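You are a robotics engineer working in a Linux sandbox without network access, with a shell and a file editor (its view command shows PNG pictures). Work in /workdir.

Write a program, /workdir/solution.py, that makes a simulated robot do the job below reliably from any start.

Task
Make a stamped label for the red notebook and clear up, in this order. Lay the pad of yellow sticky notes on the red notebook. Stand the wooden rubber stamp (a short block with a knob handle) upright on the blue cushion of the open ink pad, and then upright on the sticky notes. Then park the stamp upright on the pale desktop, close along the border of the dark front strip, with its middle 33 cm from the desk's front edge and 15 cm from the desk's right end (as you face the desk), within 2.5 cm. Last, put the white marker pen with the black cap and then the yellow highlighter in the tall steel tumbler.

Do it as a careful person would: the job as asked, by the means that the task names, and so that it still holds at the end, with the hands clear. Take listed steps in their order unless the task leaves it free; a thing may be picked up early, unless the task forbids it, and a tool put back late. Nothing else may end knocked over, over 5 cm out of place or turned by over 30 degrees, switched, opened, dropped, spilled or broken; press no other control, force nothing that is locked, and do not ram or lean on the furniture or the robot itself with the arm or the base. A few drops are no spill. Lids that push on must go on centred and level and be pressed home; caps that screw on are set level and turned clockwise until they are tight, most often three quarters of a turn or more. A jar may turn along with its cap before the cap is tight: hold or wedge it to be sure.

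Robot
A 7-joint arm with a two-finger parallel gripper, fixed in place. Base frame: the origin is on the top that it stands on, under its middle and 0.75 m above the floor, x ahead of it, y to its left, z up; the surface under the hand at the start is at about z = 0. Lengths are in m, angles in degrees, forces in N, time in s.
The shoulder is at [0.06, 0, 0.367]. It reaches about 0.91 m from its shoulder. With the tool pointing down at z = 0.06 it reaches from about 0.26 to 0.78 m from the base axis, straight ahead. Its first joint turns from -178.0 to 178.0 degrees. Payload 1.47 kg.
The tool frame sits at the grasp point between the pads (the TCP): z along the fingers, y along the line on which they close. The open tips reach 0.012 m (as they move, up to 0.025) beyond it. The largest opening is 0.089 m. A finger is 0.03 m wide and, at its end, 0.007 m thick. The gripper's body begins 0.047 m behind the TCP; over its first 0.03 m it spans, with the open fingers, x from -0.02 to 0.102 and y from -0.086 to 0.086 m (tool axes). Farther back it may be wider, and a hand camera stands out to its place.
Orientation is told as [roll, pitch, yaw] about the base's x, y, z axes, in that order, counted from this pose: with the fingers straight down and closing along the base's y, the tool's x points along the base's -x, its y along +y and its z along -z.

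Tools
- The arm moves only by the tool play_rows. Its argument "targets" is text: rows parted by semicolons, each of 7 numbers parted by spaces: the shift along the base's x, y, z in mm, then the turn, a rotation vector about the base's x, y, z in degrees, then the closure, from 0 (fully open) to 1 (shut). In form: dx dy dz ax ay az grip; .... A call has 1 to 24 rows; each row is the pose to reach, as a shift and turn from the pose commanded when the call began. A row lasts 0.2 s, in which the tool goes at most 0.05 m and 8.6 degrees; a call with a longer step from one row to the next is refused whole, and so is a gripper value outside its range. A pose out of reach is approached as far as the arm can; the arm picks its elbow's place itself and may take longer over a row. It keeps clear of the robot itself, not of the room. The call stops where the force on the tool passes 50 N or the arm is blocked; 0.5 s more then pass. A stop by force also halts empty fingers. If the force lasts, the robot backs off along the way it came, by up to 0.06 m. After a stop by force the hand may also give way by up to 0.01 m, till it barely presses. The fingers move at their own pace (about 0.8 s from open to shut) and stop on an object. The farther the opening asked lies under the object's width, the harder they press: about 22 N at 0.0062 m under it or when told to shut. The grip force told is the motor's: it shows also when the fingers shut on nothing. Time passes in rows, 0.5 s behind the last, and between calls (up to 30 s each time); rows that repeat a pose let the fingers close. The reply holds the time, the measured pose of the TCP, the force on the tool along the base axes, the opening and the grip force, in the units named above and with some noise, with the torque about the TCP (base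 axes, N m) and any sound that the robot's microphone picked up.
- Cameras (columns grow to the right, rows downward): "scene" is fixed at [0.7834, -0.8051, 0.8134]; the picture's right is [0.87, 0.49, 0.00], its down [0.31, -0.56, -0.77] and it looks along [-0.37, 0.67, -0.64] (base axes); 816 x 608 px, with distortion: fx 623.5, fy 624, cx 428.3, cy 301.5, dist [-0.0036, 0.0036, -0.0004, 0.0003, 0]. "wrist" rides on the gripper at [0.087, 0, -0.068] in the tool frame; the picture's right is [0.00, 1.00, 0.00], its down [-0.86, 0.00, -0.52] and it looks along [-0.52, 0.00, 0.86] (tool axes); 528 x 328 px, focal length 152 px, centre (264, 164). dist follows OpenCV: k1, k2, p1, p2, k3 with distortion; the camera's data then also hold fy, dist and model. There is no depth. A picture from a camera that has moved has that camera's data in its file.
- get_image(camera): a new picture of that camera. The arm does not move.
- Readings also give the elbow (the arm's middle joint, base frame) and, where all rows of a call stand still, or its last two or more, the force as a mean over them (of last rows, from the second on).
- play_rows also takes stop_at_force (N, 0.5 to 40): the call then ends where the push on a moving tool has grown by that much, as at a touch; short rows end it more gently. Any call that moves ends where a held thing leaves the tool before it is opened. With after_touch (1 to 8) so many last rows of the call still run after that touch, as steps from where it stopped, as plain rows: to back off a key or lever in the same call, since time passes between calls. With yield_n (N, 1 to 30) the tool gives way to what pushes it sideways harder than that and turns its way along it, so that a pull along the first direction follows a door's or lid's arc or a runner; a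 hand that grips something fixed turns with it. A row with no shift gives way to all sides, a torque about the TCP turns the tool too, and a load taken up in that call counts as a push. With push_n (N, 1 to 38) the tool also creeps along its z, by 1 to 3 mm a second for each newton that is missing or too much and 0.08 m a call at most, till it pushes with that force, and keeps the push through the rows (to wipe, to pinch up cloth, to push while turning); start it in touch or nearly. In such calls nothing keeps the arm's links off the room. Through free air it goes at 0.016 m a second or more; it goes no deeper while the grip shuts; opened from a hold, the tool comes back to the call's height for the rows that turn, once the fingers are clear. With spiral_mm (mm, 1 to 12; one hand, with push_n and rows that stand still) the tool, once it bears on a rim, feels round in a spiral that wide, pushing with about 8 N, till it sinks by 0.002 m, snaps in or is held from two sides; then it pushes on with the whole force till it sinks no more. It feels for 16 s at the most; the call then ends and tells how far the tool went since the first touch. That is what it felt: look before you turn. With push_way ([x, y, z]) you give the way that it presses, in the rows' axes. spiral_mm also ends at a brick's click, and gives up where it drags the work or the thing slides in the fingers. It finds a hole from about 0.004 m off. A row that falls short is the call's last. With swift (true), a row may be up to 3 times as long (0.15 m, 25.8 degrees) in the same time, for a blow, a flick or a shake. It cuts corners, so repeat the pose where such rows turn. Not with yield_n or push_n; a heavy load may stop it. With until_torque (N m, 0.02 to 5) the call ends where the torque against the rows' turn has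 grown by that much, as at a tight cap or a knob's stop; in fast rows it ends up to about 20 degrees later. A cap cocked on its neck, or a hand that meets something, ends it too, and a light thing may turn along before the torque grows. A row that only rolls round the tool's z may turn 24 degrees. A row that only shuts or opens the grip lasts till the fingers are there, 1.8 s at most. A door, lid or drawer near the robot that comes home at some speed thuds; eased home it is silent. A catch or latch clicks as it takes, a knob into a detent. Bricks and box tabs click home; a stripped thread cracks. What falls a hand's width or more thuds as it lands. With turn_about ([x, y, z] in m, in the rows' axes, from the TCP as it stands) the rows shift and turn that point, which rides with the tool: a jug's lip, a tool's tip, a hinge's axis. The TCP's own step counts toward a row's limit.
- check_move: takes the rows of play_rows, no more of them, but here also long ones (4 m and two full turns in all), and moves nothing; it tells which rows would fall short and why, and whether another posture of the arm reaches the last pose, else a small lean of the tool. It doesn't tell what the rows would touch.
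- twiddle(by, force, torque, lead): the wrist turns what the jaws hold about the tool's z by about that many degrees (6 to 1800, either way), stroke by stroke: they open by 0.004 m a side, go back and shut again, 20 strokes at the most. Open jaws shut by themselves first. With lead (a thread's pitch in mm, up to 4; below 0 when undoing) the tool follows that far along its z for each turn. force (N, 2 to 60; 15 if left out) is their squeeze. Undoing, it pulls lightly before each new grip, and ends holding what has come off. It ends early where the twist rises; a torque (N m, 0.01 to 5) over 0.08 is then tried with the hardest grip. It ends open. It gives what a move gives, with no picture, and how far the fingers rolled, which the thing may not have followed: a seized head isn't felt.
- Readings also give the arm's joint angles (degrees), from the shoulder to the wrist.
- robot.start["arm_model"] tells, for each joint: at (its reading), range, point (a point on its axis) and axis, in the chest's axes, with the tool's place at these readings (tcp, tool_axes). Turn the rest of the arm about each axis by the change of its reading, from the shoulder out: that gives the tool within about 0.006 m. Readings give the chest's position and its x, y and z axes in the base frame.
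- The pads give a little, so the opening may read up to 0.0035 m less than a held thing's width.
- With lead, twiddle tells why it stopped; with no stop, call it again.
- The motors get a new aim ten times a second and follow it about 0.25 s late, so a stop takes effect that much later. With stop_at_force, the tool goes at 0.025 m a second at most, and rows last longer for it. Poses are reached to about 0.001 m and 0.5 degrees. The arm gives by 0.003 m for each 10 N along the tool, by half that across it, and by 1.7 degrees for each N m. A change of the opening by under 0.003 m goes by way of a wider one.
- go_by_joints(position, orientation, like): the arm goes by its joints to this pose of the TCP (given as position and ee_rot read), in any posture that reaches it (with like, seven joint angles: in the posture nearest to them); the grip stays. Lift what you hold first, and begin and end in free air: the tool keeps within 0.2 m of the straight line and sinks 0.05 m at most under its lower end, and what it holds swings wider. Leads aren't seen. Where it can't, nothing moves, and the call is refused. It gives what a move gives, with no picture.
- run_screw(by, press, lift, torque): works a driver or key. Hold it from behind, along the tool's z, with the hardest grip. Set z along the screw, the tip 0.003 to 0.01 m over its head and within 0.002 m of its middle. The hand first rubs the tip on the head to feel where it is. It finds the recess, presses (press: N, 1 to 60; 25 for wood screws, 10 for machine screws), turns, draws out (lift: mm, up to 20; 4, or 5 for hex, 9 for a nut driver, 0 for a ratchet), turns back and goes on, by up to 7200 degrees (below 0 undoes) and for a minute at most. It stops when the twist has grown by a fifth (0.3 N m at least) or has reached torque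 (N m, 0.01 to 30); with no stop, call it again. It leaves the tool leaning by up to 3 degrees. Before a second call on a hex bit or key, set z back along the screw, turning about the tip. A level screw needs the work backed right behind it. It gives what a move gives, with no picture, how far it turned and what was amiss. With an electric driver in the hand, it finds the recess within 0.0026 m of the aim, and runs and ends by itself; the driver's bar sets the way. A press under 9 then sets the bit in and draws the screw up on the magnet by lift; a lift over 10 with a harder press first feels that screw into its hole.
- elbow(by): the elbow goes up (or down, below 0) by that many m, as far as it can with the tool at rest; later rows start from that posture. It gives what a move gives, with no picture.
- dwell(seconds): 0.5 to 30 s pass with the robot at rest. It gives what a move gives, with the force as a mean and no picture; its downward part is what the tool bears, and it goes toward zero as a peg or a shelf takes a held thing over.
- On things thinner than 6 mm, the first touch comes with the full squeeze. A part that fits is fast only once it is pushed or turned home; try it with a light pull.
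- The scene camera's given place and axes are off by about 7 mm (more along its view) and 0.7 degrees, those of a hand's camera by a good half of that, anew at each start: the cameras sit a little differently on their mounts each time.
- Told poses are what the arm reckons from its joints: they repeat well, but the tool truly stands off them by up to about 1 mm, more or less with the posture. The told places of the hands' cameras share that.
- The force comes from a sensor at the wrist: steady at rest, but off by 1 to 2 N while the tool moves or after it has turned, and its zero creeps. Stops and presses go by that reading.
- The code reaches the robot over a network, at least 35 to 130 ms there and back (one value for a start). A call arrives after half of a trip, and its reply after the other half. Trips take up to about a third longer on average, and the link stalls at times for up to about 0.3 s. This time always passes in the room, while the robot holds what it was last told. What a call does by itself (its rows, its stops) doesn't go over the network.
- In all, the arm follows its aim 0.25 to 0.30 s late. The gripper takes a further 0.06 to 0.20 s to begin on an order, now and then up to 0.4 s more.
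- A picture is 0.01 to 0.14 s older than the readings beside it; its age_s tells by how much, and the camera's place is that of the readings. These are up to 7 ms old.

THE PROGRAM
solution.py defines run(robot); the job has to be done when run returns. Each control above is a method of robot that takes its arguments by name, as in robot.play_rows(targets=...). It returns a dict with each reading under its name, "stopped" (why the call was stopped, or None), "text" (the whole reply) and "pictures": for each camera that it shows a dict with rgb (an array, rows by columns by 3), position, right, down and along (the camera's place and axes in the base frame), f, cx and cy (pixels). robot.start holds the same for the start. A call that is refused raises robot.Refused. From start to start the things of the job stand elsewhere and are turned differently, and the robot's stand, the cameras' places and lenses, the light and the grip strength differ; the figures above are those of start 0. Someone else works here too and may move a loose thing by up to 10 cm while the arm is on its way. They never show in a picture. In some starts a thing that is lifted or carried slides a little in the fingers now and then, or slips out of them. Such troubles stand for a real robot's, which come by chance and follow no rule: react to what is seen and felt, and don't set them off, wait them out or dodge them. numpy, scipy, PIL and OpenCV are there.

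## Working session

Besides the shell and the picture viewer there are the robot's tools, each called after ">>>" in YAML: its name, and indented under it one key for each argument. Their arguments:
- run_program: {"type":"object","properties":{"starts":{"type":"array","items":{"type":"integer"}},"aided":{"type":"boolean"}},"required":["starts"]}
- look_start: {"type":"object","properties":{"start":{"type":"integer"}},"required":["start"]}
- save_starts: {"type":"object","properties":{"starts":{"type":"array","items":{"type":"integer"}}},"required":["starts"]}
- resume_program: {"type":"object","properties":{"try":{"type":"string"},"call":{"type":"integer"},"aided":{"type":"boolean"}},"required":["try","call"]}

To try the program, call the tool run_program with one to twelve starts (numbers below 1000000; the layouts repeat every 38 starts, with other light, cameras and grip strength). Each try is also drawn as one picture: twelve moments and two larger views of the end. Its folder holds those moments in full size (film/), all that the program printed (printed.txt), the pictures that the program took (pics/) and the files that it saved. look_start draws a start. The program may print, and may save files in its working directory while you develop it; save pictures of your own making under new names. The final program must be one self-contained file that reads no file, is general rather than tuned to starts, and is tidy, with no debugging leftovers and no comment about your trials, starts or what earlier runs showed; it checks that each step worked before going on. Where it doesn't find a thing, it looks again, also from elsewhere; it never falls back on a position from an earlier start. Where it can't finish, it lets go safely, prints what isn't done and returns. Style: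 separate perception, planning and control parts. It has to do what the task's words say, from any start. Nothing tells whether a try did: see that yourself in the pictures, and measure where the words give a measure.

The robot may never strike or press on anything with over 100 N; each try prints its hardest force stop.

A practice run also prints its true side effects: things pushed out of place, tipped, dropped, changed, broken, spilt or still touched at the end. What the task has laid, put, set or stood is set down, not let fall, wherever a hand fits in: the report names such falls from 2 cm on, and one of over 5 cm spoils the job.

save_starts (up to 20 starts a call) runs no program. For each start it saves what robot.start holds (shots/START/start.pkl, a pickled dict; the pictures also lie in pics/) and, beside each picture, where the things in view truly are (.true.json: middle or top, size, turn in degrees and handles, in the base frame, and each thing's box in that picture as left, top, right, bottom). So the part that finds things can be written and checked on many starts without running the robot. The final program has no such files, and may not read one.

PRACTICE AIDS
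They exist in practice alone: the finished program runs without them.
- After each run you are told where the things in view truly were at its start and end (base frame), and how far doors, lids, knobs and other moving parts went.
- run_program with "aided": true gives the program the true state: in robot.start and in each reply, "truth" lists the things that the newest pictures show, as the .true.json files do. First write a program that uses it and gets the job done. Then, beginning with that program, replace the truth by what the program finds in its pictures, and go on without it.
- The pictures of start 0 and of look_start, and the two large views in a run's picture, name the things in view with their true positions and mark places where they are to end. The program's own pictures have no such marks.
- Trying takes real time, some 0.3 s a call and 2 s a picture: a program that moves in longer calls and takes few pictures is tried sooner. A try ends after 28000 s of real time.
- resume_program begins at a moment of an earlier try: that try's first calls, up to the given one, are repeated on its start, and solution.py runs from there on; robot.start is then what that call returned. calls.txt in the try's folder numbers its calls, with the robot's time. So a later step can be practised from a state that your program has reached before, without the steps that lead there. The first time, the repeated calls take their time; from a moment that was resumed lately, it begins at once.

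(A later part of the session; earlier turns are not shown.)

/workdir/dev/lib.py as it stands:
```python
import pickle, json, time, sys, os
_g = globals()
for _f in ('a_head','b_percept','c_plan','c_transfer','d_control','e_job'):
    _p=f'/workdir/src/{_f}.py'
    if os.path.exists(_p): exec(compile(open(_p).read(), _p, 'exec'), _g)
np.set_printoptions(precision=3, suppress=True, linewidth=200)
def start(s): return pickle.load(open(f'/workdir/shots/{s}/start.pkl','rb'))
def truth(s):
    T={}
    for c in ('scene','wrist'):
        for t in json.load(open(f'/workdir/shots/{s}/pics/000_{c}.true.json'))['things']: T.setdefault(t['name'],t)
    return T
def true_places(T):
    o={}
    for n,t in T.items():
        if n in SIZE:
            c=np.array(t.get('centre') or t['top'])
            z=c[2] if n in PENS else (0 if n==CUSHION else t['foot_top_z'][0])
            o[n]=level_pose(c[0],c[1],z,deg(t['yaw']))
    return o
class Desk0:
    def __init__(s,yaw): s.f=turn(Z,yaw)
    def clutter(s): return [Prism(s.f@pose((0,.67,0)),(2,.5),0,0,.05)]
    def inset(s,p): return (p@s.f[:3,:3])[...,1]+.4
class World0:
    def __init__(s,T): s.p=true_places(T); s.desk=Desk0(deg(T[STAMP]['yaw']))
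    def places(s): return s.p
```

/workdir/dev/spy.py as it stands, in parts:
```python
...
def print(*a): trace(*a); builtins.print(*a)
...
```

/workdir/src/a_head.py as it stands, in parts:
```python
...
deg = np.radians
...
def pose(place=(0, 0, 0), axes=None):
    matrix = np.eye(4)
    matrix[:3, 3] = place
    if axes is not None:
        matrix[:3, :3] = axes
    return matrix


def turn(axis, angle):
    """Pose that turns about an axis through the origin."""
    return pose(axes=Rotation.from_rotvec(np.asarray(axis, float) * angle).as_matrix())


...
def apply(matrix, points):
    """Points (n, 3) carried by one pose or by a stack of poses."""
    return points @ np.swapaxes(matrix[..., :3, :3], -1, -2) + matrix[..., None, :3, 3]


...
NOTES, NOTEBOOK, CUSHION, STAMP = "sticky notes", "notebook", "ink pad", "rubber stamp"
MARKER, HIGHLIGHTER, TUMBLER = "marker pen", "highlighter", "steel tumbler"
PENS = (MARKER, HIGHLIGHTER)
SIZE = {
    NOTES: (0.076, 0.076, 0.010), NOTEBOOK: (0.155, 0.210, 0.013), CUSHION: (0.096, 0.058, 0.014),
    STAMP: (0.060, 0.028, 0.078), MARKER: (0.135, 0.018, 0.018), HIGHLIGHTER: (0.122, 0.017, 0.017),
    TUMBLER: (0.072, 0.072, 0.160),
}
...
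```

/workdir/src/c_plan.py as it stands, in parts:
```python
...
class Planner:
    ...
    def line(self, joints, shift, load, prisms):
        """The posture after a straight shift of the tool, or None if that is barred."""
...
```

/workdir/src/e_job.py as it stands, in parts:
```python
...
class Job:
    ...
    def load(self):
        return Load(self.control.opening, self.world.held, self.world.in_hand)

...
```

>>> run_program:
  starts: [4,5,7,10,12,13,19,34]
  aided: true

```text
start 4: the program ran to its end; ended at 73 s after 67 calls; force stops 0; side effects: none; picture: runs/011_start4/film.png
truly, at the start (base frame, m): sticky notes middle [0.73, -0.114, 0.005], turned 157.0 degrees; notebook middle [0.536, -0.168, 0.007], turned -135.0 degrees; rubber stamp middle [0.688, -0.333, 0.039], turned 0.0 degrees; ink pad top [0.853, 0.09, 0.014], turned -114.0 degrees; desk right wing top [0.15, 0.02, 0.0], turned 0.0 degrees; marker pen middle [0.313, 0.088, 0.009], turned -140.0 degrees; steel tumbler middle [0.618, 0.112, 0.08], turned -120.0 degrees; highlighter middle [0.201, -0.196, 0.009], turned 89.0 degrees; disc writer lid middle [0.24, 0.293, 0.048], turned to -0.0 degrees (shut 0.0, open 100.0); disc write button middle [0.294, 0.2, 0.032], slid to -0.0 (shut 0.0, open 0.002); left charger spring contact middle [0.432, 0.306, 0.02], slid to -0.0 (shut 0.0, open 0.004); disc writer middle [0.24, 0.286, 0.022], turned 0.0 degrees; right charger spring contact middle [0.468, 0.306, 0.02], slid to -0.0 (shut 0.0, open 0.004); battery charger middle [0.45, 0.289, 0.012], turned 0.0 degrees; rechargeable cell middle [0.517, 0.199, 0.007], turned -6.0 degrees; rechargeable cell middle [0.538, 0.184, 0.007], turned 5.0 degrees
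truly, at the end (base frame, m): sticky notes middle [0.536, -0.169, 0.018], turned 135.0 degrees; notebook middle [0.536, -0.168, 0.007], turned -135.0 degrees; rubber stamp middle [0.536, -0.17, 0.062], turned -45.0 degrees; ink pad top [0.853, 0.09, 0.014], turned -114.0 degrees; desk right wing top [0.15, 0.02, 0.0], turned 0.0 degrees; marker pen middle [0.313, 0.088, 0.009], turned -140.0 degrees; steel tumbler middle [0.618, 0.112, 0.08], turned -120.0 degrees; highlighter middle [0.201, -0.196, 0.009], turned 89.0 degrees; rechargeable cell middle [0.538, 0.184, 0.007], turned 5.0 degrees; rechargeable cell middle [0.517, 0.199, 0.007], turned -6.0 degrees; rechargeable cell middle [0.573, 0.21, 0.007], turned -9.0 degrees; ink pad middle [0.886, 0.075, 0.008], turned -114.0 degrees; black disc case lid middle [0.68, 0.26, 0.009], turned to -0.0 degrees (shut 0.0, open 170.0); blank disc middle [0.68, 0.26, 0.005], turned 20.0 degrees; disc write button middle [0.294, 0.2, 0.032], slid to -0.0 (shut 0.0, open 0.002)
truly, parts that move: disc writer lid turns from 0 (shut) to 100 (open) degrees: -0 at the start, -0 to -0 on the way, -0 at the end; disc write button slides from 0 (shut) to 2 (open) mm: -0 at the start, -0 to -0 on the way, -0 at the end; left charger spring contact slides from 0 (shut) to 4 (open) mm: -0 at the start, -0 to -0 on the way, -0 at the end; right charger spring contact slides from 0 (shut) to 4 (open) mm: -0 at the start, -0 to -0 on the way, -0 at the end; black disc case lid turns from 0 (shut) to 170 (open) degrees: -0 at the start, -0 to -0 on the way, -0 at the end; white disc case lid turns from 0 (shut) to 170 (open) degrees: -0 at the start, -0 to -0 on the way, -0 at the end
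Trouble: there is no way to take the rubber stamp
Trouble: there is no way to take the rubber stamp
Trouble: there is no way to take the rubber stamp
Trouble: there is no way to take the rubber stamp
Trouble: there is no way to take the rubber stamp
GAVE UP too many tries

start 5: the program ran to its end; ended at 79 s after 67 calls; force stops 0; side effects: none; picture: runs/011_start5/film.png
truly, at the start (base frame, m): sticky notes middle [0.742, -0.35, 0.005], turned -91.0 degrees; notebook middle [0.571, -0.221, 0.007], turned -162.0 degrees; rubber stamp middle [0.776, -0.262, 0.039], turned 0.0 degrees; ink pad top [0.873, 0.07, 0.014], turned 82.0 degrees; desk right wing top [0.15, 0.02, 0.0], turned 0.0 degrees; marker pen middle [0.442, -0.014, 0.009], turned 179.0 degrees; steel tumbler middle [0.577, 0.017, 0.08], turned 97.0 degrees; highlighter middle [0.325, -0.083, 0.009], turned -10.0 degrees; disc write button middle [0.294, 0.2, 0.032], slid to -0.0 (shut 0.0, open 0.002); disc writer lid middle [0.24, 0.293, 0.048], turned to -0.0 degrees (shut 0.0, open 100.0); left charger spring contact middle [0.432, 0.306, 0.02], slid to -0.0 (shut 0.0, open 0.004); disc writer middle [0.24, 0.286, 0.022], turned 0.0 degrees; battery charger middle [0.45, 0.289, 0.012], turned 0.0 degrees; right charger spring contact middle [0.468, 0.306, 0.02], slid to -0.0 (shut 0.0, open 0.004); rechargeable cell middle [0.517, 0.199, 0.007], turned -6.0 degrees; rechargeable cell middle [0.538, 0.184, 0.007], turned 5.0 degrees
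truly, at the end (base frame, m): sticky notes middle [0.57, -0.221, 0.018], turned 8.0 degrees; notebook middle [0.571, -0.221, 0.007], turned -162.0 degrees; rubber stamp middle [0.57, -0.222, 0.062], turned -72.0 degrees; ink pad top [0.873, 0.07, 0.014], turned 82.0 degrees; desk right wing top [0.15, 0.02, 0.0], turned 0.0 degrees; marker pen middle [0.442, -0.014, 0.009], turned 179.0 degrees; steel tumbler middle [0.577, 0.017, 0.08], turned 97.0 degrees; highlighter middle [0.325, -0.083, 0.009], turned -10.0 degrees; ink pad middle [0.837, 0.075, 0.008], turned 82.0 degrees; rechargeable cell middle [0.538, 0.184, 0.007], turned 5.0 degrees; rechargeable cell middle [0.517, 0.199, 0.007], turned -6.0 degrees; rechargeable cell middle [0.573, 0.21, 0.007], turned -9.0 degrees
truly, parts that move: disc write button slides from 0 (shut) to 2 (open) mm: -0 at the start, -0 to -0 on the way, -0 at the end; disc writer lid turns from 0 (shut) to 100 (open) degrees: -0 at the start, -0 to -0 on the way, -0 at the end; left charger spring contact slides from 0 (shut) to 4 (open) mm: -0 at the start, -0 to -0 on the way, -0 at the end; right charger spring contact slides from 0 (shut) to 4 (open) mm: -0 at the start, -0 to -0 on the way, -0 at the end; white disc case lid turns from 0 (shut) to 170 (open) degrees: -0 at the start, -0 to -0 on the way, -0 at the end; black disc case lid turns from 0 (shut) to 170 (open) degrees: -0 at the start, -0 to -0 on the way, -0 at the end
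Trouble: there is no way to take the rubber stamp
Trouble: there is no way to take the rubber stamp
Trouble: there is no way to take the rubber stamp
Trouble: there is no way to take the rubber stamp
Trouble: there is no way to take the rubber stamp
GAVE UP too many tries

start 7: the program ran to its end; ended at 174 s after 125 calls; force stops 0; side effects: none; picture: runs/011_start7/film.png
truly, at the start (base frame, m): sticky notes middle [0.754, -0.308, 0.005], turned -128.0 degrees; notebook middle [0.45, -0.2, 0.007], turned 0.0 degrees; rubber stamp middle [0.75, -0.078, 0.039], turned 0.0 degrees; ink pad top [0.789, 0.107, 0.014], turned 114.0 degrees; marker pen middle [0.433, 0.017, 0.009], turned -27.0 degrees; steel tumbler middle [0.248, 0.098, 0.08], turned -46.0 degrees; highlighter middle [0.32, -0.203, 0.009], turned -121.0 degrees
truly, at the end (base frame, m): sticky notes middle [0.452, -0.2, 0.018], turned 0.0 degrees; notebook middle [0.45, -0.2, 0.007], turned 0.0 degrees; rubber stamp middle [0.772, -0.068, 0.039], turned -1.0 degrees; ink pad top [0.789, 0.107, 0.014], turned 114.0 degrees; marker pen middle [0.253, 0.099, 0.072], turned -158.0 degrees; steel tumbler middle [0.248, 0.098, 0.08], turned -46.0 degrees; highlighter middle [0.237, 0.092, 0.065], turned 156.0 degrees; disc write button middle [0.194, 0.2, 0.032], slid to -0.0 (shut 0.0, open 0.002); disc writer lid middle [0.14, 0.293, 0.048], turned to -0.0 degrees (shut 0.0, open 100.0); disc writer middle [0.14, 0.286, 0.022], turned 0.0 degrees; left charger spring contact middle [0.332, 0.306, 0.02], slid to -0.0 (shut 0.0, open 0.004); battery charger middle [0.35, 0.289, 0.012], turned 0.0 degrees; rechargeable cell middle [0.417, 0.199, 0.007], turned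 -6.0 degrees; right charger spring contact middle [0.368, 0.306, 0.02], slid to -0.0 (shut 0.0, open 0.004); rechargeable cell middle [0.438, 0.184, 0.007], turned 5.0 degrees; rechargeable cell middle [0.473, 0.21, 0.007], turned -9.0 degrees
truly, parts that move: black disc case lid turns from 0 (shut) to 170 (open) degrees: -0 at the start, -0 to -0 on the way, -0 at the end; right charger spring contact slides from 0 (shut) to 4 (open) mm: -0 at the start, -0 to -0 on the way, -0 at the end; white disc case lid turns from 0 (shut) to 170 (open) degrees: -0 at the start, -0 to -0 on the way, -0 at the end; disc write button slides from 0 (shut) to 2 (open) mm: -0 at the start, -0 to -0 on the way, -0 at the end; disc writer lid turns from 0 (shut) to 100 (open) degrees: -0 at the start, -0 to -0 on the way, -0 at the end; left charger spring contact slides from 0 (shut) to 4 (open) mm: -0 at the start, -0 to -0 on the way, -0 at the end

start 10: the program ran to its end; ended at 193 s after 134 calls; force stops 0; side effects: none; picture: runs/011_start10/film.png
truly, at the start (base frame, m): sticky notes middle [0.805, -0.359, 0.005], turned -90.0 degrees; notebook middle [0.476, -0.148, 0.007], turned -74.0 degrees; rubber stamp middle [0.871, -0.23, 0.039], turned 0.0 degrees; ink pad top [0.689, 0.094, 0.014], turned -135.0 degrees; desk right wing top [0.1, 0.02, 0.0], turned 0.0 degrees; marker pen middle [0.205, -0.085, 0.009], turned 173.0 degrees; steel tumbler middle [0.452, 0.098, 0.08], turned 97.0 degrees; highlighter middle [0.428, -0.009, 0.009], turned -3.0 degrees
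truly, at the end (base frame, m): sticky notes middle [0.476, -0.148, 0.018], turned -4.0 degrees; notebook middle [0.476, -0.148, 0.007], turned -74.0 degrees; rubber stamp middle [0.799, -0.071, 0.039], turned -178.0 degrees; ink pad top [0.69, 0.093, 0.014], turned -135.0 degrees; desk right wing top [0.1, 0.02, 0.0], turned 0.0 degrees; marker pen middle [0.454, 0.097, 0.072], turned -60.0 degrees; steel tumbler middle [0.452, 0.098, 0.08], turned 97.0 degrees; highlighter middle [0.389, 0.188, 0.008], turned 158.0 degrees; rechargeable cell middle [0.467, 0.199, 0.007], turned -6.0 degrees; rechargeable cell middle [0.488, 0.184, 0.007], turned 5.0 degrees; rechargeable cell middle [0.523, 0.21, 0.007], turned -9.0 degrees; disc write button middle [0.244, 0.2, 0.032], slid to -0.0 (shut 0.0, open 0.002); battery charger middle [0.4, 0.289, 0.012], turned 0.0 degrees; rechargeable cell middle [0.507, 0.3, 0.007], turned 24.0 degrees; disc writer lid middle [0.19, 0.293, 0.048], turned to -0.0 degrees (shut 0.0, open 100.0); black disc case lid middle [0.63, 0.26, 0.009], turned to -0.0 degrees (shut 0.0, open 170.0)
truly, parts that move: disc write button slides from 0 (shut) to 2 (open) mm: -0 at the start, -0 to -0 on the way, -0 at the end; black disc case lid turns from 0 (shut) to 170 (open) degrees: -0 at the start, -0 to -0 on the way, -0 at the end; right charger spring contact slides from 0 (shut) to 4 (open) mm: -0 at the start, -0 to -0 on the way, -0 at the end; white disc case lid turns from 0 (shut) to 170 (open) degrees: -0 at the start, -0 to -0 on the way, -0 at the end; disc writer lid turns from 0 (shut) to 100 (open) degrees: -0 at the start, -0 to -0 on the way, -0 at the end

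start 12: the program ran to its end; ended at 181 s after 143 calls; force stops 0; side effects: none; picture: runs/011_start12/film.png
truly, at the start (base frame, m): sticky notes middle [0.602, -0.358, 0.005], turned 177.0 degrees; notebook middle [0.458, -0.158, 0.007], turned -178.0 degrees; rubber stamp middle [0.7, -0.126, 0.039], turned 0.0 degrees; ink pad top [0.64, 0.076, 0.014], turned 169.0 degrees; marker pen middle [0.262, 0.003, 0.009], turned -8.0 degrees; steel tumbler middle [0.321, 0.138, 0.08], turned 140.0 degrees; highlighter middle [0.091, -0.21, 0.009], turned -152.0 degrees
truly, at the end (base frame, m): sticky notes middle [0.458, -0.158, 0.018], turned -88.0 degrees; notebook middle [0.458, -0.158, 0.007], turned -178.0 degrees; rubber stamp middle [0.769, -0.07, 0.039], turned -180.0 degrees; ink pad top [0.64, 0.076, 0.014], turned 169.0 degrees; marker pen middle [0.331, 0.143, 0.071], turned 20.0 degrees; steel tumbler middle [0.321, 0.138, 0.08], turned 140.0 degrees; highlighter middle [0.321, 0.126, 0.064], turned -13.0 degrees; rechargeable cell middle [0.417, 0.199, 0.007], turned -6.0 degrees; rechargeable cell middle [0.438, 0.184, 0.007], turned 5.0 degrees; disc write button middle [0.194, 0.2, 0.032], slid to -0.0 (shut 0.0, open 0.002); rechargeable cell middle [0.473, 0.21, 0.007], turned -9.0 degrees; battery charger middle [0.35, 0.289, 0.012], turned 0.0 degrees; left charger spring contact middle [0.332, 0.306, 0.02], slid to -0.0 (shut 0.0, open 0.004); right charger spring contact middle [0.368, 0.306, 0.02], slid to -0.0 (shut 0.0, open 0.004); rechargeable cell middle [0.457, 0.3, 0.007], turned 24.0 degrees; disc writer lid middle [0.14, 0.293, 0.048], turned to -0.0 degrees (shut 0.0, open 100.0)
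truly, parts that move: black disc case lid turns from 0 (shut) to 170 (open) degrees: -0 at the start, -0 to -0 on the way, -0 at the end; right charger spring contact slides from 0 (shut) to 4 (open) mm: -0 at the start, -0 to -0 on the way, -0 at the end; disc write button slides from 0 (shut) to 2 (open) mm: -0 at the start, -0 to -0 on the way, -0 at the end; white disc case lid turns from 0 (shut) to 170 (open) degrees: -0 at the start, -0 to -0 on the way, -0 at the end; disc writer lid turns from 0 (shut) to 100 (open) degrees: -0 at the start, -0 to -0 on the way, -0 at the end; left charger spring contact slides from 0 (shut) to 4 (open) mm: -0 at the start, -0 to -0 on the way, -0 at the end

start 13: the program ran to its end; ended at 212 s after 154 calls; force stops 0; side effects: none; picture: runs/011_start13/film.png
truly, at the start (base frame, m): sticky notes middle [0.856, -0.221, 0.005], turned -175.0 degrees; notebook middle [0.501, -0.139, 0.007], turned -52.0 degrees; rubber stamp middle [0.689, -0.168, 0.039], turned 0.0 degrees; ink pad top [0.814, 0.04, 0.014], turned 46.0 degrees; desk right wing top [0.1, 0.02, 0.0], turned 0.0 degrees; marker pen middle [0.25, 0.114, 0.009], turned 165.0 degrees; steel tumbler middle [0.546, 0.077, 0.08], turned -42.0 degrees; highlighter middle [0.227, -0.057, 0.009], turned -58.0 degrees
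truly, at the end (base frame, m): sticky notes middle [0.502, -0.139, 0.018], turned 48.0 degrees; notebook middle [0.501, -0.139, 0.007], turned -52.0 degrees; rubber stamp middle [0.8, -0.068, 0.039], turned 0.0 degrees; ink pad top [0.814, 0.04, 0.014], turned 46.0 degrees; desk right wing top [0.1, 0.02, 0.0], turned 0.0 degrees; marker pen middle [0.554, 0.084, 0.072], turned 59.0 degrees; steel tumbler middle [0.546, 0.077, 0.08], turned -42.0 degrees; highlighter middle [0.533, 0.074, 0.065], turned -145.0 degrees; rechargeable cell middle [0.488, 0.184, 0.007], turned 5.0 degrees; rechargeable cell middle [0.467, 0.199, 0.007], turned -6.0 degrees; rechargeable cell middle [0.523, 0.21, 0.007], turned -9.0 degrees; black disc case lid middle [0.63, 0.26, 0.009], turned to -0.0 degrees (shut 0.0, open 170.0); rechargeable cell middle [0.507, 0.3, 0.007], turned 24.0 degrees; blank disc middle [0.63, 0.26, 0.005], turned 20.0 degrees; right charger spring contact middle [0.418, 0.306, 0.02], slid to -0.0 (shut 0.0, open 0.004); battery charger middle [0.4, 0.289, 0.012], turned 0.0 degrees
truly, parts that move: right charger spring contact slides from 0 (shut) to 4 (open) mm: -0 at the start, -0 to -0 on the way, -0 at the end; left charger spring contact slides from 0 (shut) to 4 (open) mm: -0 at the start, -0 to -0 on the way, -0 at the end; disc write button slides from 0 (shut) to 2 (open) mm: -0 at the start, -0 to -0 on the way, -0 at the end; white disc case lid turns from 0 (shut) to 170 (open) degrees: -0 at the start, -0 to -0 on the way, -0 at the end; black disc case lid turns from 0 (shut) to 170 (open) degrees: -0 at the start, -0 to -0 on the way, -0 at the end; disc writer lid turns from 0 (shut) to 100 (open) degrees: -0 at the start, -0 to -0 on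 the way, -0 at the end
Trouble: the highlighter slipped out of the fingers
Trouble: the highlighter slipped out of the fingers

start 19: the program ran to its end; ended at 84 s after 68 calls; force stops 0; side effects: none; picture: runs/011_start19/film.png
truly, at the start (base frame, m): sticky notes middle [0.791, -0.31, 0.005], turned 10.0 degrees; notebook middle [0.58, -0.285, 0.007], turned -57.0 degrees; rubber stamp middle [0.67, 0.06, 0.039], turned 0.0 degrees; ink pad top [0.81, 0.102, 0.014], turned -95.0 degrees; desk right wing top [0.2, 0.02, 0.0], turned 0.0 degrees; marker pen middle [0.424, 0.113, 0.009], turned -116.0 degrees; steel tumbler middle [0.361, -0.056, 0.08], turned -174.0 degrees; highlighter middle [0.224, -0.008, 0.009], turned 23.0 degrees
truly, at the end (base frame, m): sticky notes middle [0.58, -0.284, 0.018], turned 33.0 degrees; notebook middle [0.58, -0.285, 0.007], turned -57.0 degrees; rubber stamp middle [0.579, -0.283, 0.062], turned 123.0 degrees; ink pad top [0.81, 0.103, 0.014], turned -95.0 degrees; desk right wing top [0.2, 0.02, 0.0], turned 0.0 degrees; marker pen middle [0.424, 0.113, 0.009], turned -116.0 degrees; steel tumbler middle [0.361, -0.056, 0.08], turned -174.0 degrees; highlighter middle [0.224, -0.008, 0.009], turned 23.0 degrees
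truly, parts that move: disc write button slides from 0 (shut) to 2 (open) mm: -0 at the start, -0 to -0 on the way, -0 at the end; left charger spring contact slides from 0 (shut) to 4 (open) mm: -0 at the start, -0 to -0 on the way, -0 at the end; right charger spring contact slides from 0 (shut) to 4 (open) mm: -0 at the start, -0 to -0 on the way, -0 at the end; disc writer lid turns from 0 (shut) to 100 (open) degrees: -0 at the start, -0 to -0 on the way, -0 at the end; black disc case lid turns from 0 (shut) to 170 (open) degrees: -0 at the start, -0 to -0 on the way, -0 at the end; white disc case lid turns from 0 (shut) to 170 (open) degrees: -0 at the start, -0 to -0 on the way, -0 at the end
Trouble: there is no way to take the rubber stamp
Trouble: there is no way to take the rubber stamp
Trouble: there is no way to take the rubber stamp
Trouble: there is no way to take the rubber stamp
Trouble: there is no way to take the rubber stamp
GAVE UP too many tries

start 34: the program ran to its end; ended at 82 s after 66 calls; force stops 0; side effects: none; picture: runs/011_start34/film.png
truly, at the start (base frame, m): sticky notes middle [0.492, -0.69, 0.005], turned 62.0 degrees; notebook middle [0.19, -0.565, 0.007], turned -108.0 degrees; rubber stamp middle [0.481, -0.525, 0.039], turned -45.0 degrees; ink pad top [0.592, -0.486, 0.014], turned 26.0 degrees; desk right wing top [0.12, -0.092, 0.0], turned -45.0 degrees; marker pen middle [0.357, -0.237, 0.009], turned 165.0 degrees; steel tumbler middle [0.323, -0.391, 0.08], turned -123.0 degrees; highlighter middle [0.22, -0.146, 0.009], turned 62.0 degrees
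truly, at the end (base frame, m): sticky notes middle [0.189, -0.565, 0.018], turned -98.0 degrees; notebook middle [0.19, -0.565, 0.007], turned -108.0 degrees; rubber stamp middle [0.19, -0.565, 0.062], turned -98.0 degrees; desk right wing top [0.12, -0.092, 0.0], turned -45.0 degrees; marker pen middle [0.357, -0.237, 0.009], turned 165.0 degrees; steel tumbler middle [0.323, -0.391, 0.08], turned -123.0 degrees; highlighter middle [0.22, -0.146, 0.009], turned 62.0 degrees; ink pad middle [0.577, -0.454, 0.008], turned 26.0 degrees
truly, parts that move: disc write button slides from 0 (shut) to 2 (open) mm: -0 at the start, -0 to -0 on the way, -0 at the end; right charger spring contact slides from 0 (shut) to 4 (open) mm: -0 at the start, -0 to -0 on the way, -0 at the end; left charger spring contact slides from 0 (shut) to 4 (open) mm: -0 at the start, -0 to -0 on the way, -0 at the end; black disc case lid turns from 0 (shut) to 170 (open) degrees: -0 at the start, -0 to -0 on the way, -0 at the end; white disc case lid turns from 0 (shut) to 170 (open) degrees: -0 at the start, -0 to -0 on the way, -0 at the end
Trouble: there is no way to take the rubber stamp
Trouble: there is no way to take the rubber stamp
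Trouble: there is no way to take the rubber stamp
Trouble: there is no way to take the rubber stamp
Trouble: there is no way to take the rubber stamp
GAVE UP too many tries
```

```bash
cd /workdir; grep -c REFUSED runs/011_*/trace.txt | tr '\n' ' '; echo; sed -n '/^highlighter/,$p' runs/011_start10/trace.txt | cut -c1-190 | tail -14; echo; sed -n '/^highlighter/,$p' runs/011_start13/trace.txt | grep -v REFU | sed 's/q\[[^]]*\]//' | cut -c1-200 | sed -n '6,34p'; grep -h "MOVED" runs/011_*/trace.txt
```

```text
runs/011_start10/trace.txt:0 runs/011_start12/trace.txt:11 runs/011_start13/trace.txt:0 runs/011_start19/trace.txt:0 runs/011_start34/trace.txt:0 runs/011_start4/trace.txt:0 runs/011_start5/trace.txt:0 runs/011_start7/trace.txt:0 
   #114 go_b t167.1 p[348, -45, 97] F[0.1, 0.2, -0.2] g35.6/0 q[-5, 2, -4, 165, 1, 14, -7] dq17   | [0.392, -0.047, 0.009] y-2 t0 in [44, 0, 88]
   #116 play t168.0 p[348, -45, 97] F[0.2, 0.0, -0.1] g35.6/0 q[-5, 2, -4, 165, 1, 14, -7]   | [0.392, -0.047, 0.009] y-2 t0 in [44, 0, 88]
   #117 play t171.4 p[348, -45, 27] F[0.0, 0.1, 0.2] g35.6/0 q[-9, 22, 1, 161, 5, -3, -11]   | [0.392, -0.047, 0.009] y-2 t0 in [44, 0, 18]
   #119 play t172.7 p[348, -45, 27] F[-0.1, 0.0, 0.2] g15.6/22 q[-9, 22, 1, 161, 5, -3, -11]   | [0.392, -0.047, 0.009] y-2 t0 in [44, 0, 18]
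   #120 play t173.9 p[348, -45, 72] F[-0.1, -0.1, -0.2] g15.6/15 q[-5, 9, -3, 164, 4, 7, -9]   | [0.388, -0.045, 0.028] y-1 t21 in [40, -1, 44]
   #122 go_b t176.2 p[304, 20, 224] F[-1.1, -0.8, -1.7] g15.6/22 q[-10, -14, -11, 154, 28, 71, 26] dq0   | [0.311, 0.02, 0.166] y-54 t60 in [40, -2, 43]
   #123 go_b t178.1 p[444, 80, 302] F[-1.8, -2.1, -2.7] g15.6/22 q[-12, 11, -16, 144, 80, 98, 26] dq1   | [0.456, 0.122, 0.262] y73 t110 in [39, -1, 44]
   #126 play t179.0 p[444, 80, 302] F[-1.9, -2.0, -2.7] g15.6/22 q[-12, 11, -16, 144, 80, 98, 26]   | [0.456, 0.122, 0.262] y73 t110 in [39, -1, 44]
   #127 play t184.5 p[438, 78, 208] F[0.2, 0.4, -0.1] g15.6/22 q[-14, 29, -14, 139, 81, 98, 13]   | [0.453, 0.133, 0.175] y75 t125 in [33, 0, 57]
   #128 play t186.3 p[436, 78, 184] F[0.2, 0.4, 0.5] g15.6/22 q[-14, 34, -13, 137, 81, 98, 10]   | [0.454, 0.144, 0.161] y76 t140 in [22, 0, 68]
   #129 play t187.5 p[436, 78, 184] F[0.0, -0.1, 0.0] g35.6/0 q[-14, 34, -13, 137, 81, 98, 10]   | [0.389, 0.188, 0.008] y158 t162 in [176, 71, 94]
   #130 play t188.9 p[417, 11, 184] F[0.1, 0.2, 0.1] g35.6/0 q[-20, 36, -18, 133, 72, 104, 9]   | [0.389, 0.188, 0.008] y158 t162 in [177, 71, 165]
   #131 go_b t190.1 p[418, 12, 234] F[0.1, 0.2, 0.1] g35.6/0 q[-27, 26, -12, 137, 70, 101, 16] dq1   | [0.389, 0.188, 0.008] y158 t162 in [226, 70, 164]
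   #132 go_b t192.9 p[409, 124, 262] F[2.2, 2.6, 3.2] g35.6/0 q[27, -22, 2, 154, -35, 39, 85] dq2   | [0.389, 0.188, 0.008] y158 t162 in [-153, -44, 208]

   #108 play t143.4 p[250, -94, 31] F[-0.1, 0.0, 0.2] g35.7/0    | [0.227, -0.057, 0.009] y-58 t0 in [26, 0, 41]
   #110 play t144.7 p[250, -94, 31] F[0.0, 0.2, 0.2] g16.8/28    | [0.227, -0.057, 0.009] y-58 t0 in [26, 0, 41]
   #111 play t145.9 p[250, -93, 76] F[0.1, -0.2, -0.3] g16.8/28    | [0.227, -0.057, 0.053] y-58 t0 in [25, 0, 42]
   #113 go_b t149.0 p[442, -88, 239] F[2.1, 0.7, 1.4] g0.0/23  dq4 the held thing left the tool; the commanded pose is now the   | [0.333, -0.091, 0.009] y-116 t18 in [-79, 139, 198]
Trouble: the highlighter slipped out of the fingers
   #115 go_b t151.7 p[497, 69, 262] F[0.6, -1.0, 1.9] g0.0/23  dq1   | [0.333, -0.091, 0.009] y-116 t18 in [-275, 133, 151]
   #117 go_b t155.6 p[317, -138, 128] F[0.4, -0.3, 1.6] g0.0/23  dq13   | [0.333, -0.091, 0.009] y-116 t18 in [-5, 0, 129]
   #119 play t157.5 p[317, -138, 128] F[0.4, -0.4, 1.6] g36.1/0    | [0.333, -0.091, 0.009] y-116 t18 in [-5, 0, 128]
   #120 go_b t163.6 p[368, -20, 91] F[-1.1, -2.2, -2.3] g36.1/0  dq1   | [0.333, -0.091, 0.009] y-116 t18 in [27, 1, 111]
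   #122 play t164.5 p[368, -20, 91] F[-1.1, -2.1, -2.3] g36.1/0    | [0.333, -0.091, 0.009] y-116 t18 in [27, 0, 111]
   #123 play t167.8 p[352, -52, 31] F[0.3, 0.3, 0.0] g36.1/0    | [0.333, -0.091, 0.009] y-116 t18 in [27, 0, 41]
   #125 play t169.1 p[352, -52, 31] F[0.0, -0.1, 0.1] g16.1/28    | [0.333, -0.091, 0.009] y-116 t19 in [26, 0, 41]
   #126 play t170.3 p[352, -52, 76] F[0.3, 0.4, 0.3] g16.1/0    | [0.334, -0.084, 0.023] y-117 t18 in [5, 2, 64]
   #128 go_b t171.5 p[352, -52, 76] F[0.0, 0.0, 0.1] g0.0/22  dq99 the held thing left the tool; the commanded pose is now the   | [0.329, -0.08, 0.008] y-117 t36 in [-3, 9, 77]
Trouble: the highlighter slipped out of the fingers
   #130 go_b t174.9 p[496, 69, 262] F[1.5, 1.3, 4.3] g0.0/23  dq0   | [0.329, -0.08, 0.008] y-117 t36 in [-279, 120, 150]
   #132 go_b t178.7 p[314, -128, 127] F[1.7, 1.6, 3.5] g0.0/23  dq11   | [0.329, -0.08, 0.008] y-117 t36 in [-5, 1, 129]
   #134 play t180.7 p[314, -128, 127] F[1.5, 2.0, 3.7] g36.1/0    | [0.329, -0.08, 0.008] y-117 t36 in [-5, 0, 129]
   #135 go_b t186.8 p[364, -10, 91] F[0.1, 0.1, 0.0] g36.1/0  dq0   | [0.329, -0.08, 0.008] y-117 t36 in [27, 0, 111]
   #137 play t187.7 p[364, -10, 91] F[0.3, 0.0, 0.2] g36.1/0    | [0.329, -0.08, 0.008] y-117 t36 in [27, 0, 111]
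   #138 play t191.1 p[348, -41, 30] F[0.0, 0.1, 0.0] g36.1/0    | [0.329, -0.08, 0.008] y-117 t36 in [27, 0, 41]
   #140 play t192.4 p[348, -41, 30] F[0.0, 0.2, 0.0] g15.6/28    | [0.328, -0.08, 0.009] y-116 t35 in [27, 0, 40]
   #141 play t193.6 p[349, -41, 75] F[0.0, 0.0, -0.2] g15.6/28    | [0.329, -0.08, 0.053] y-116 t35 in [27, 0, 41]
   #143 go_b t196.5 p[461, 52, 261] F[1.6, -0.4, -0.8] g15.6/28  dq2   | [0.475, 0.018, 0.228] y-40 t35 in [26, 0, 42]
   #144 go_b t198.9 p[549, 97, 300] F[2.1, -0.3, -3.2] g15.6/28  dq1   | [0.542, 0.075, 0.257] y-127 t93 in [26, 0, 42]
   #147 play t199.9 p[548, 98, 301] F[2.1, -0.2, -3.3] g15.6/28    | [0.541, 0.076, 0.257] y-128 t93 in [27, 0, 42]
   #148 play t205.3 p[541, 97, 208] F[0.0, 0.0, -0.1] g15.6/27    | [0.535, 0.075, 0.164] y-128 t93 in [27, 0, 41]
   #149 play t206.7 p[541, 97, 192] F[-0.1, 0.0, -0.2] g15.6/28    | [0.534, 0.075, 0.148] y-127 t93 in [27, 0, 41]
   #150 play t207.9 p[541, 97, 192] F[0.0, 0.1, -0.1] g35.7/0    | [0.533, 0.073, 0.065] y-158 t90 in [98, 1, 84]
```

```bash
cd /workdir && cat > dev/ds.py <<'EOF'
from lib import *
import glob
def shots(run):
    """list of dict(camera, pic, joints, opening, tool, truth(dict), index)"""
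    L=pickle.load(open(f'/workdir/runs/{run}/log.pkl','rb')); out=[]; T={}; last=None
    for i,(n,kw,r) in enumerate(L):
        if 'position' in r: last=r
        now={}
        for t in r.get('truth') or []:
            k=t['name']+(' body' if t['name']=='ink pad' and 'centre' in t else ''); now[k]=t
        T={**T,**now}
        for cam,p in (r.get('pictures') or {}).items():
            R=Rotation.from_euler('xyz',last['ee_rot'],degrees=True).as_matrix()@np.diag([-1.,1,-1])
            out.append(dict(camera=cam,pic=p,joints=deg(last['joint angles']),opening=last['finger_gap'],grip=last['grasp_force'],tool=pose(last['position'],R),truth=T,now=now,index=i))
    return L[0][2],out
RUNS=sorted(os.path.basename(os.path.dirname(p)) for p in glob.glob('/workdir/runs/01[01]*/log.pkl')+glob.glob('/workdir/runs/009*/log.pkl'))
def proj(c,P):
    d=np.asarray(P,float)-c['position']; x=d@c['right']; y=d@c['down']; z=d@c['along']
    return np.stack([c['f']*x/z+c['cx'],c.get('fy',c['f'])*y/z+c['cy']],-1)
def sheet(path,ims,cols):
    h=max(i.shape[0] for i in ims); w=max(i.shape[1] for i in ims); rows=-(-len(ims)//cols); M=np.zeros((rows*h,cols*w,3),np.uint8)
    for k,m in enumerate(ims): M[k//cols*h:k//cols*h+m.shape[0],k%cols*w:k%cols*w+m.shape[1]]=m
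    cv2.imwrite(path,M[...,::-1],[cv2.IMWRITE_JPEG_QUALITY,90])
def gam(m): return (255*(m/255.)**.7).astype(np.uint8)
def crop(p,centre,radius,size=160):
    c=proj(p,centre); d=(np.asarray(centre)-p['position'])@p['along']; r=radius*p['f']/d
    if d<=0: return np.zeros((size,size,3),np.uint8)
    k=size/2/r; A=np.array([[k,0,size/2-k*c[0]],[0,k,size/2-k*c[1]]])
    return gam(cv2.warpAffine(p['rgb'],A,(size,size),flags=cv2.INTER_CUBIC))
EOF
cat > dev/t7.py <<'EOF'
from ds import *
ims=[]
for run in RUNS[:12]:
    S,sh=shots(run)
    for name,rad in ((MARKER,.11),(TUMBLER,.13)):
        for k in (0,2,3,4,5) :
            s=sh[k] if k else [x for x in sh[:2] if x['camera']=='wrist'][0]
            ims.append(crop(s['pic'],sh[5]['truth'][name]['centre'],rad,140))
sheet('v.jpg',ims,10)
EOF
cd dev && python t7.py
```

```text
(no output)
```

View /workdir/dev/v.jpg

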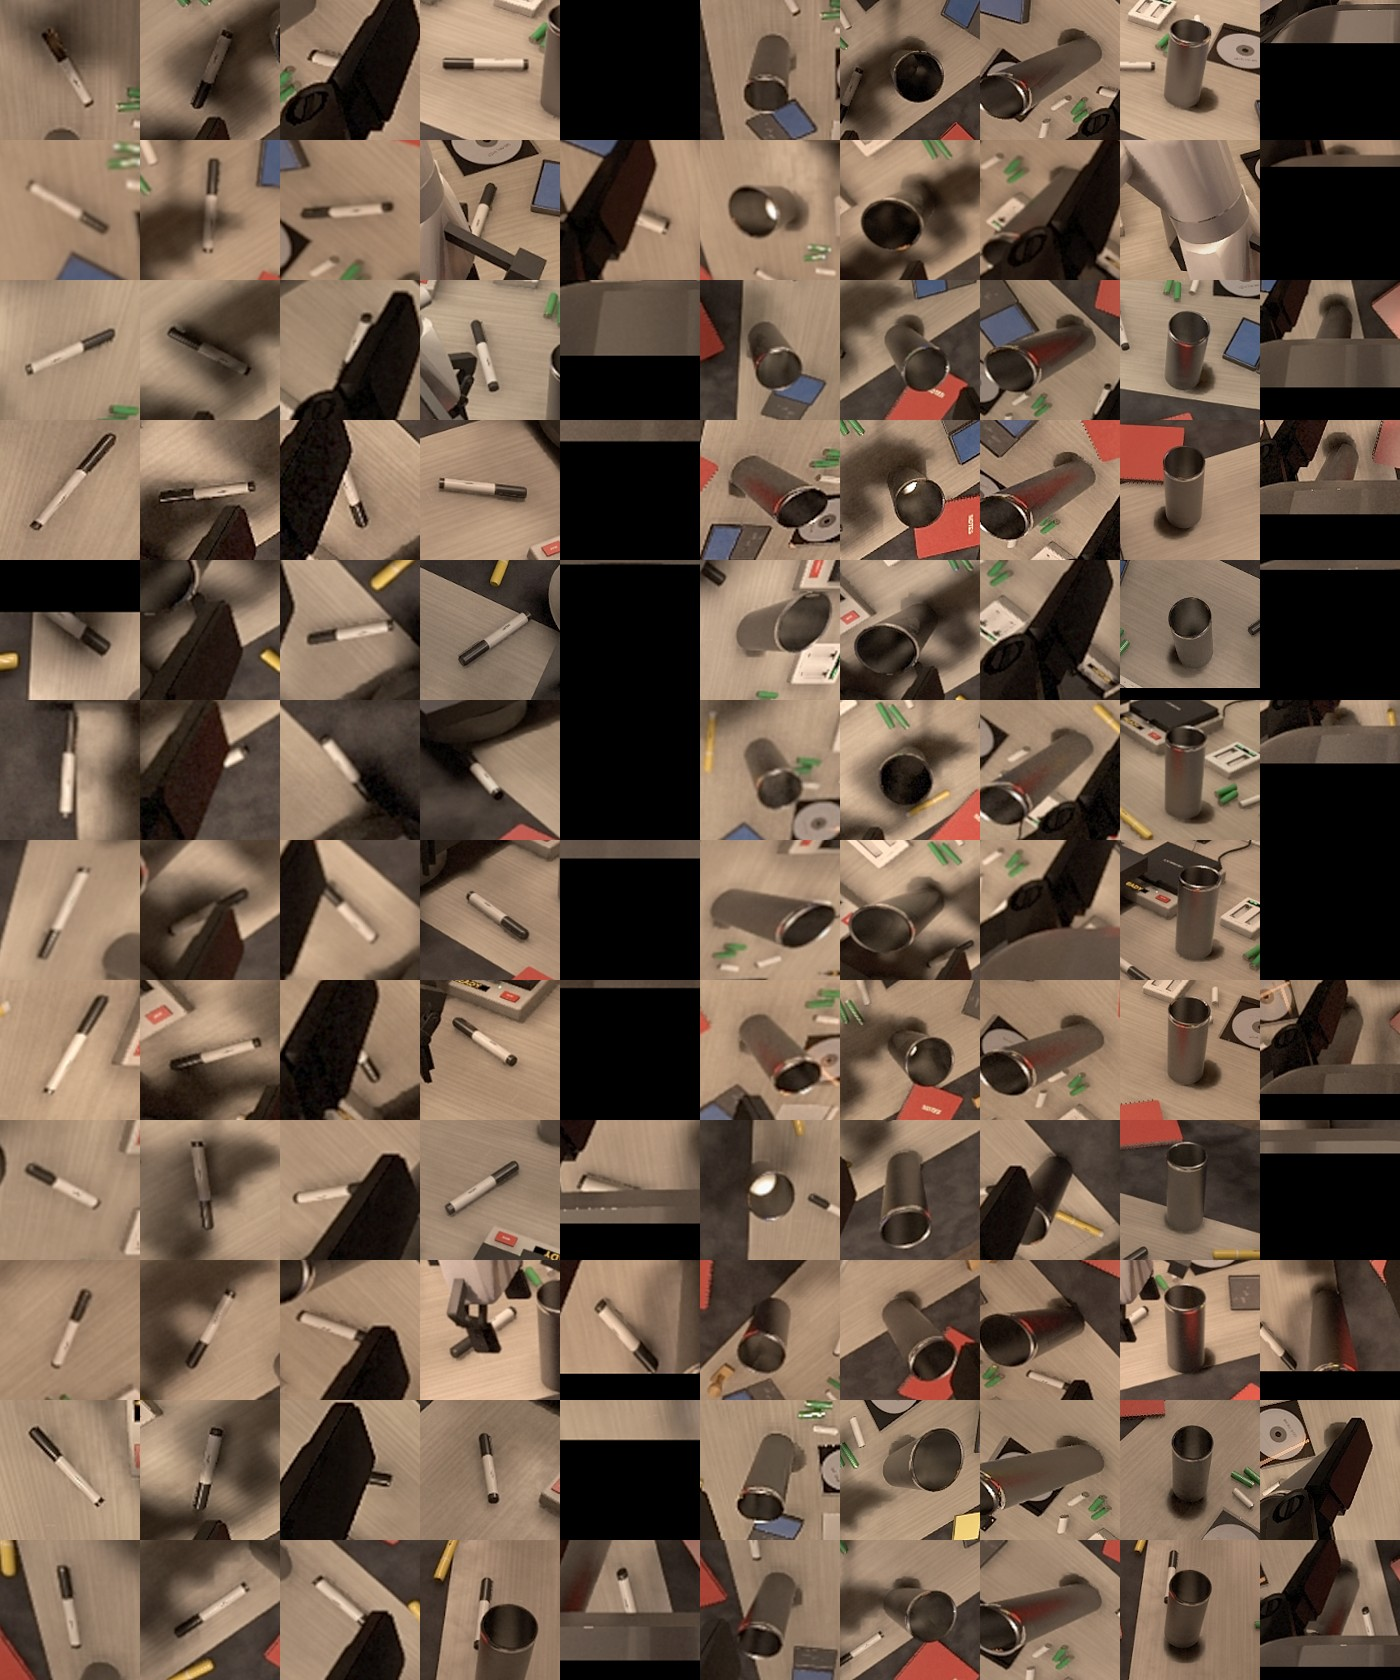

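```bash
cd /workdir/dev && cat > t8.py <<'EOF'
from ds import *
def feat(rgb):
    l=np.log(rgb.astype(np.float32)+6); return np.stack([l.mean(-1),l[...,0]-l[...,1],l[...,1]-l[...,2]],-1)
def samp(p,F,P):
    u=proj(p,P); d=(P-p['position'])@p['along']; h,w=F.shape[:2]
    ok=(d>0)&(u[:,0]>2)&(u[:,0]<w-3)&(u[:,1]>2)&(u[:,1]<(h-3 if w>600 else 190+0*u[:,0]))
    u=u[ok].round().astype(int); return F[u[:,1],u[:,0]]
rng=np.random.default_rng(0)
D={}
for run in RUNS:
    S,sh=shots(run); ref={}; yaw=deg(sh[0]['truth'][STAMP]['yaw']); Fd=turn(Z,yaw)
    for s in sh:
        F=feat(cv2.GaussianBlur(s['pic']['rgb'],(0,0),.7)); cam=s['camera']
        pale=apply(Fd,rng.uniform((.25,-.07,0),(.85,.15,0),(300,3)))
        if cam not in ref:
            u=proj(s['pic'],pale).round().astype(int); h,w=F.shape[:2]; u=u[(u[:,0]>0)&(u[:,0]<w)&(u[:,1]>0)&(u[:,1]<h)]; v=F[u[:,1],u[:,0]]; ref[cam]=np.median(v[v[:,0]>np.median(v[:,0])],0)
        F=F-ref[cam]
        if s['grip']>5: continue
        P=true_places(s['now'])
        def add(n,pts):
            v=samp(s['pic'],F,pts)
            if len(v)>.7*len(pts): D.setdefault(n,[]).append(np.median(v,0))
        add('pale',pale[:40]); add('dark',apply(Fd,rng.uniform((.25,-.38,0),(.85,-.11,0),(40,3)))); add('floor',apply(Fd,rng.uniform((.25,-.6,0),(.85,-.43,0),(40,3))))
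        for n,p in P.items():
            near=np.linalg.norm(p[:3,3]-s['pic']['position'])/s['pic']['f']<.0017
            l,w,h=SIZE[n]
            if n in (NOTES,NOTEBOOK,CUSHION):
                for k in range(3): add(n,apply(p,rng.uniform((-.35*l,-.3*w,h),(.35*l,.3*w,h),(1,3))+rng.normal(0,.001,(5,3))))
            elif n==STAMP and near and cam=='wrist': add(n,apply(p,rng.uniform((-.005,-.005,.055),(.005,.005,.07),(9,3)))); add('block',apply(p,rng.uniform((-.025,-.008,.015),(.025,.008,.02),(15,3))))
            elif n in PENS and near and cam=='wrist' and p[2,3]<.02: add(n,apply(p,rng.uniform((-.05,-.002,0),(.01,.002,.001),(15,3))))
    print(run,{k:np.round(v,2).tolist() for k,v in ref.items()})
col={'pale':(200,180,150),'dark':(90,90,90),'floor':(0,160,160),NOTES:(255,255,0),NOTEBOOK:(255,0,0),CUSHION:(60,60,255),STAMP:(255,140,0),'block':(255,0,255),HIGHLIGHTER:(0,255,0),MARKER:(255,255,255)}
M=np.zeros((700,1500,3),np.uint8)
for v in np.arange(-1,1.6,.25):
    c=(110,110,110) if abs(v)<.01 else (40,40,40)
    cv2.line(M,(int(250+v*350),0),(int(250+v*350),700),c) if v<1.3 else 0; cv2.line(M,(0,int(430-v*330)),(1500,int(430-v*330)),c)
for v in np.arange(-2,1.1,.5): cv2.line(M,(int(1250+v*220),0),(int(1250+v*220),700),(110,110,110) if v==0 else (40,40,40))
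for n,v in D.items():
    for L,r,y in v:
        cv2.circle(M,(int(250+r*350),int(430-y*330)),1,col[n],-1); cv2.circle(M,(int(1250+L*220),int(430-y*330)),1,col[n],-1)
    print(n,len(v),np.percentile(v,[5,50,95],axis=0).T.round(2).tolist())
cv2.imwrite('v.jpg',M[...,::-1])
EOF
python t8.py
```

```text
009_start0 {'scene': [4.960000038146973, 0.2199999988079071, 0.25999999046325684], 'wrist': [4.699999809265137, 0.25, 0.25999999046325684]}
010_start1 {'scene': [4.849999904632568, 0.23999999463558197, 0.30000001192092896], 'wrist': [4.809999942779541, 0.25999999046325684, 0.28999999165534973]}
010_start2 {'scene': [4.869999885559082, 0.18000000715255737, 0.23999999463558197], 'wrist': [4.800000190734863, 0.2199999988079071, 0.25999999046325684]}
010_start3 {'scene': [4.800000190734863, 0.25, 0.25999999046325684], 'wrist': [4.800000190734863, 0.23999999463558197, 0.25999999046325684]}
010_start6 {'scene': [4.559999942779541, 0.20999999344348907, 0.2199999988079071], 'wrist': [4.949999809265137, 0.20000000298023224, 0.23000000417232513]}
011_start10 {'scene': [4.739999771118164, 0.20999999344348907, 0.27000001072883606], 'wrist': [4.849999904632568, 0.2199999988079071, 0.25999999046325684]}
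011_start12 {'scene': [4.75, 0.25999999046325684, 0.27000001072883606], 'wrist': [4.849999904632568, 0.23000000417232513, 0.27000001072883606]}
011_start13 {'scene': [4.829999923706055, 0.25999999046325684, 0.30000001192092896], 'wrist': [4.909999847412109, 0.25, 0.28999999165534973]}
011_start19 {'scene': [4.71999979019165, 0.23000000417232513, 0.25], 'wrist': [4.800000190734863, 0.23000000417232513, 0.27000001072883606]}
011_start34 {'scene': [4.989999771118164, 0.25999999046325684, 0.2800000011920929], 'wrist': [4.699999809265137, 0.27000001072883606, 0.28999999165534973]}
011_start4 {'scene': [4.630000114440918, 0.23999999463558197, 0.25999999046325684], 'wrist': [4.829999923706055, 0.2199999988079071, 0.27000001072883606]}
011_start5 {'scene': [4.670000076293945, 0.27000001072883606, 0.25999999046325684], 'wrist': [4.659999847412109, 0.23000000417232513, 0.25]}
011_start7 {'scene': [4.820000171661377, 0.28999999165534973, 0.3100000023841858], 'wrist': [4.71999979019165, 0.2800000011920929, 0.2800000011920929]}
pale 108 [[-0.57, -0.1, 0.01], [-0.0, 0.0, 0.02], [-0.01, -0.0, 0.01]]
dark 97 [[-1.22, -1.09, -0.97], [-0.01, 0.01, 0.02], [-0.11, -0.09, -0.05]]
sticky notes 553 [[-1.39, 0.19, 0.43], [-0.13, -0.02, 0.24], [0.22, 0.42, 0.52]]
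notebook 482 [[-1.3, -0.42, 0.34], [-0.04, 0.69, 0.99], [-0.04, 0.03, 0.48]]
ink pad 500 [[-1.64, -0.56, -0.31], [-0.47, -0.3, 0.25], [-0.64, -0.54, 0.42]]
floor 54 [[-1.4, -0.88, -0.64], [0.06, 0.1, 0.17], [-0.01, 0.04, 0.08]]
rubber stamp 72 [[-1.66, -0.77, 0.16], [0.11, 0.21, 0.29], [0.22, 0.38, 0.51]]
block 85 [[-1.5, -0.87, -0.07], [0.15, 0.21, 0.29], [0.26, 0.38, 0.49]]
highlighter 30 [[-0.91, -0.21, 0.19], [0.05, 0.11, 0.15], [0.46, 0.73, 0.91]]
marker pen 18 [[-0.95, 0.3, 0.42], [-0.06, -0.05, -0.02], [-0.08, -0.07, -0.04]]
```

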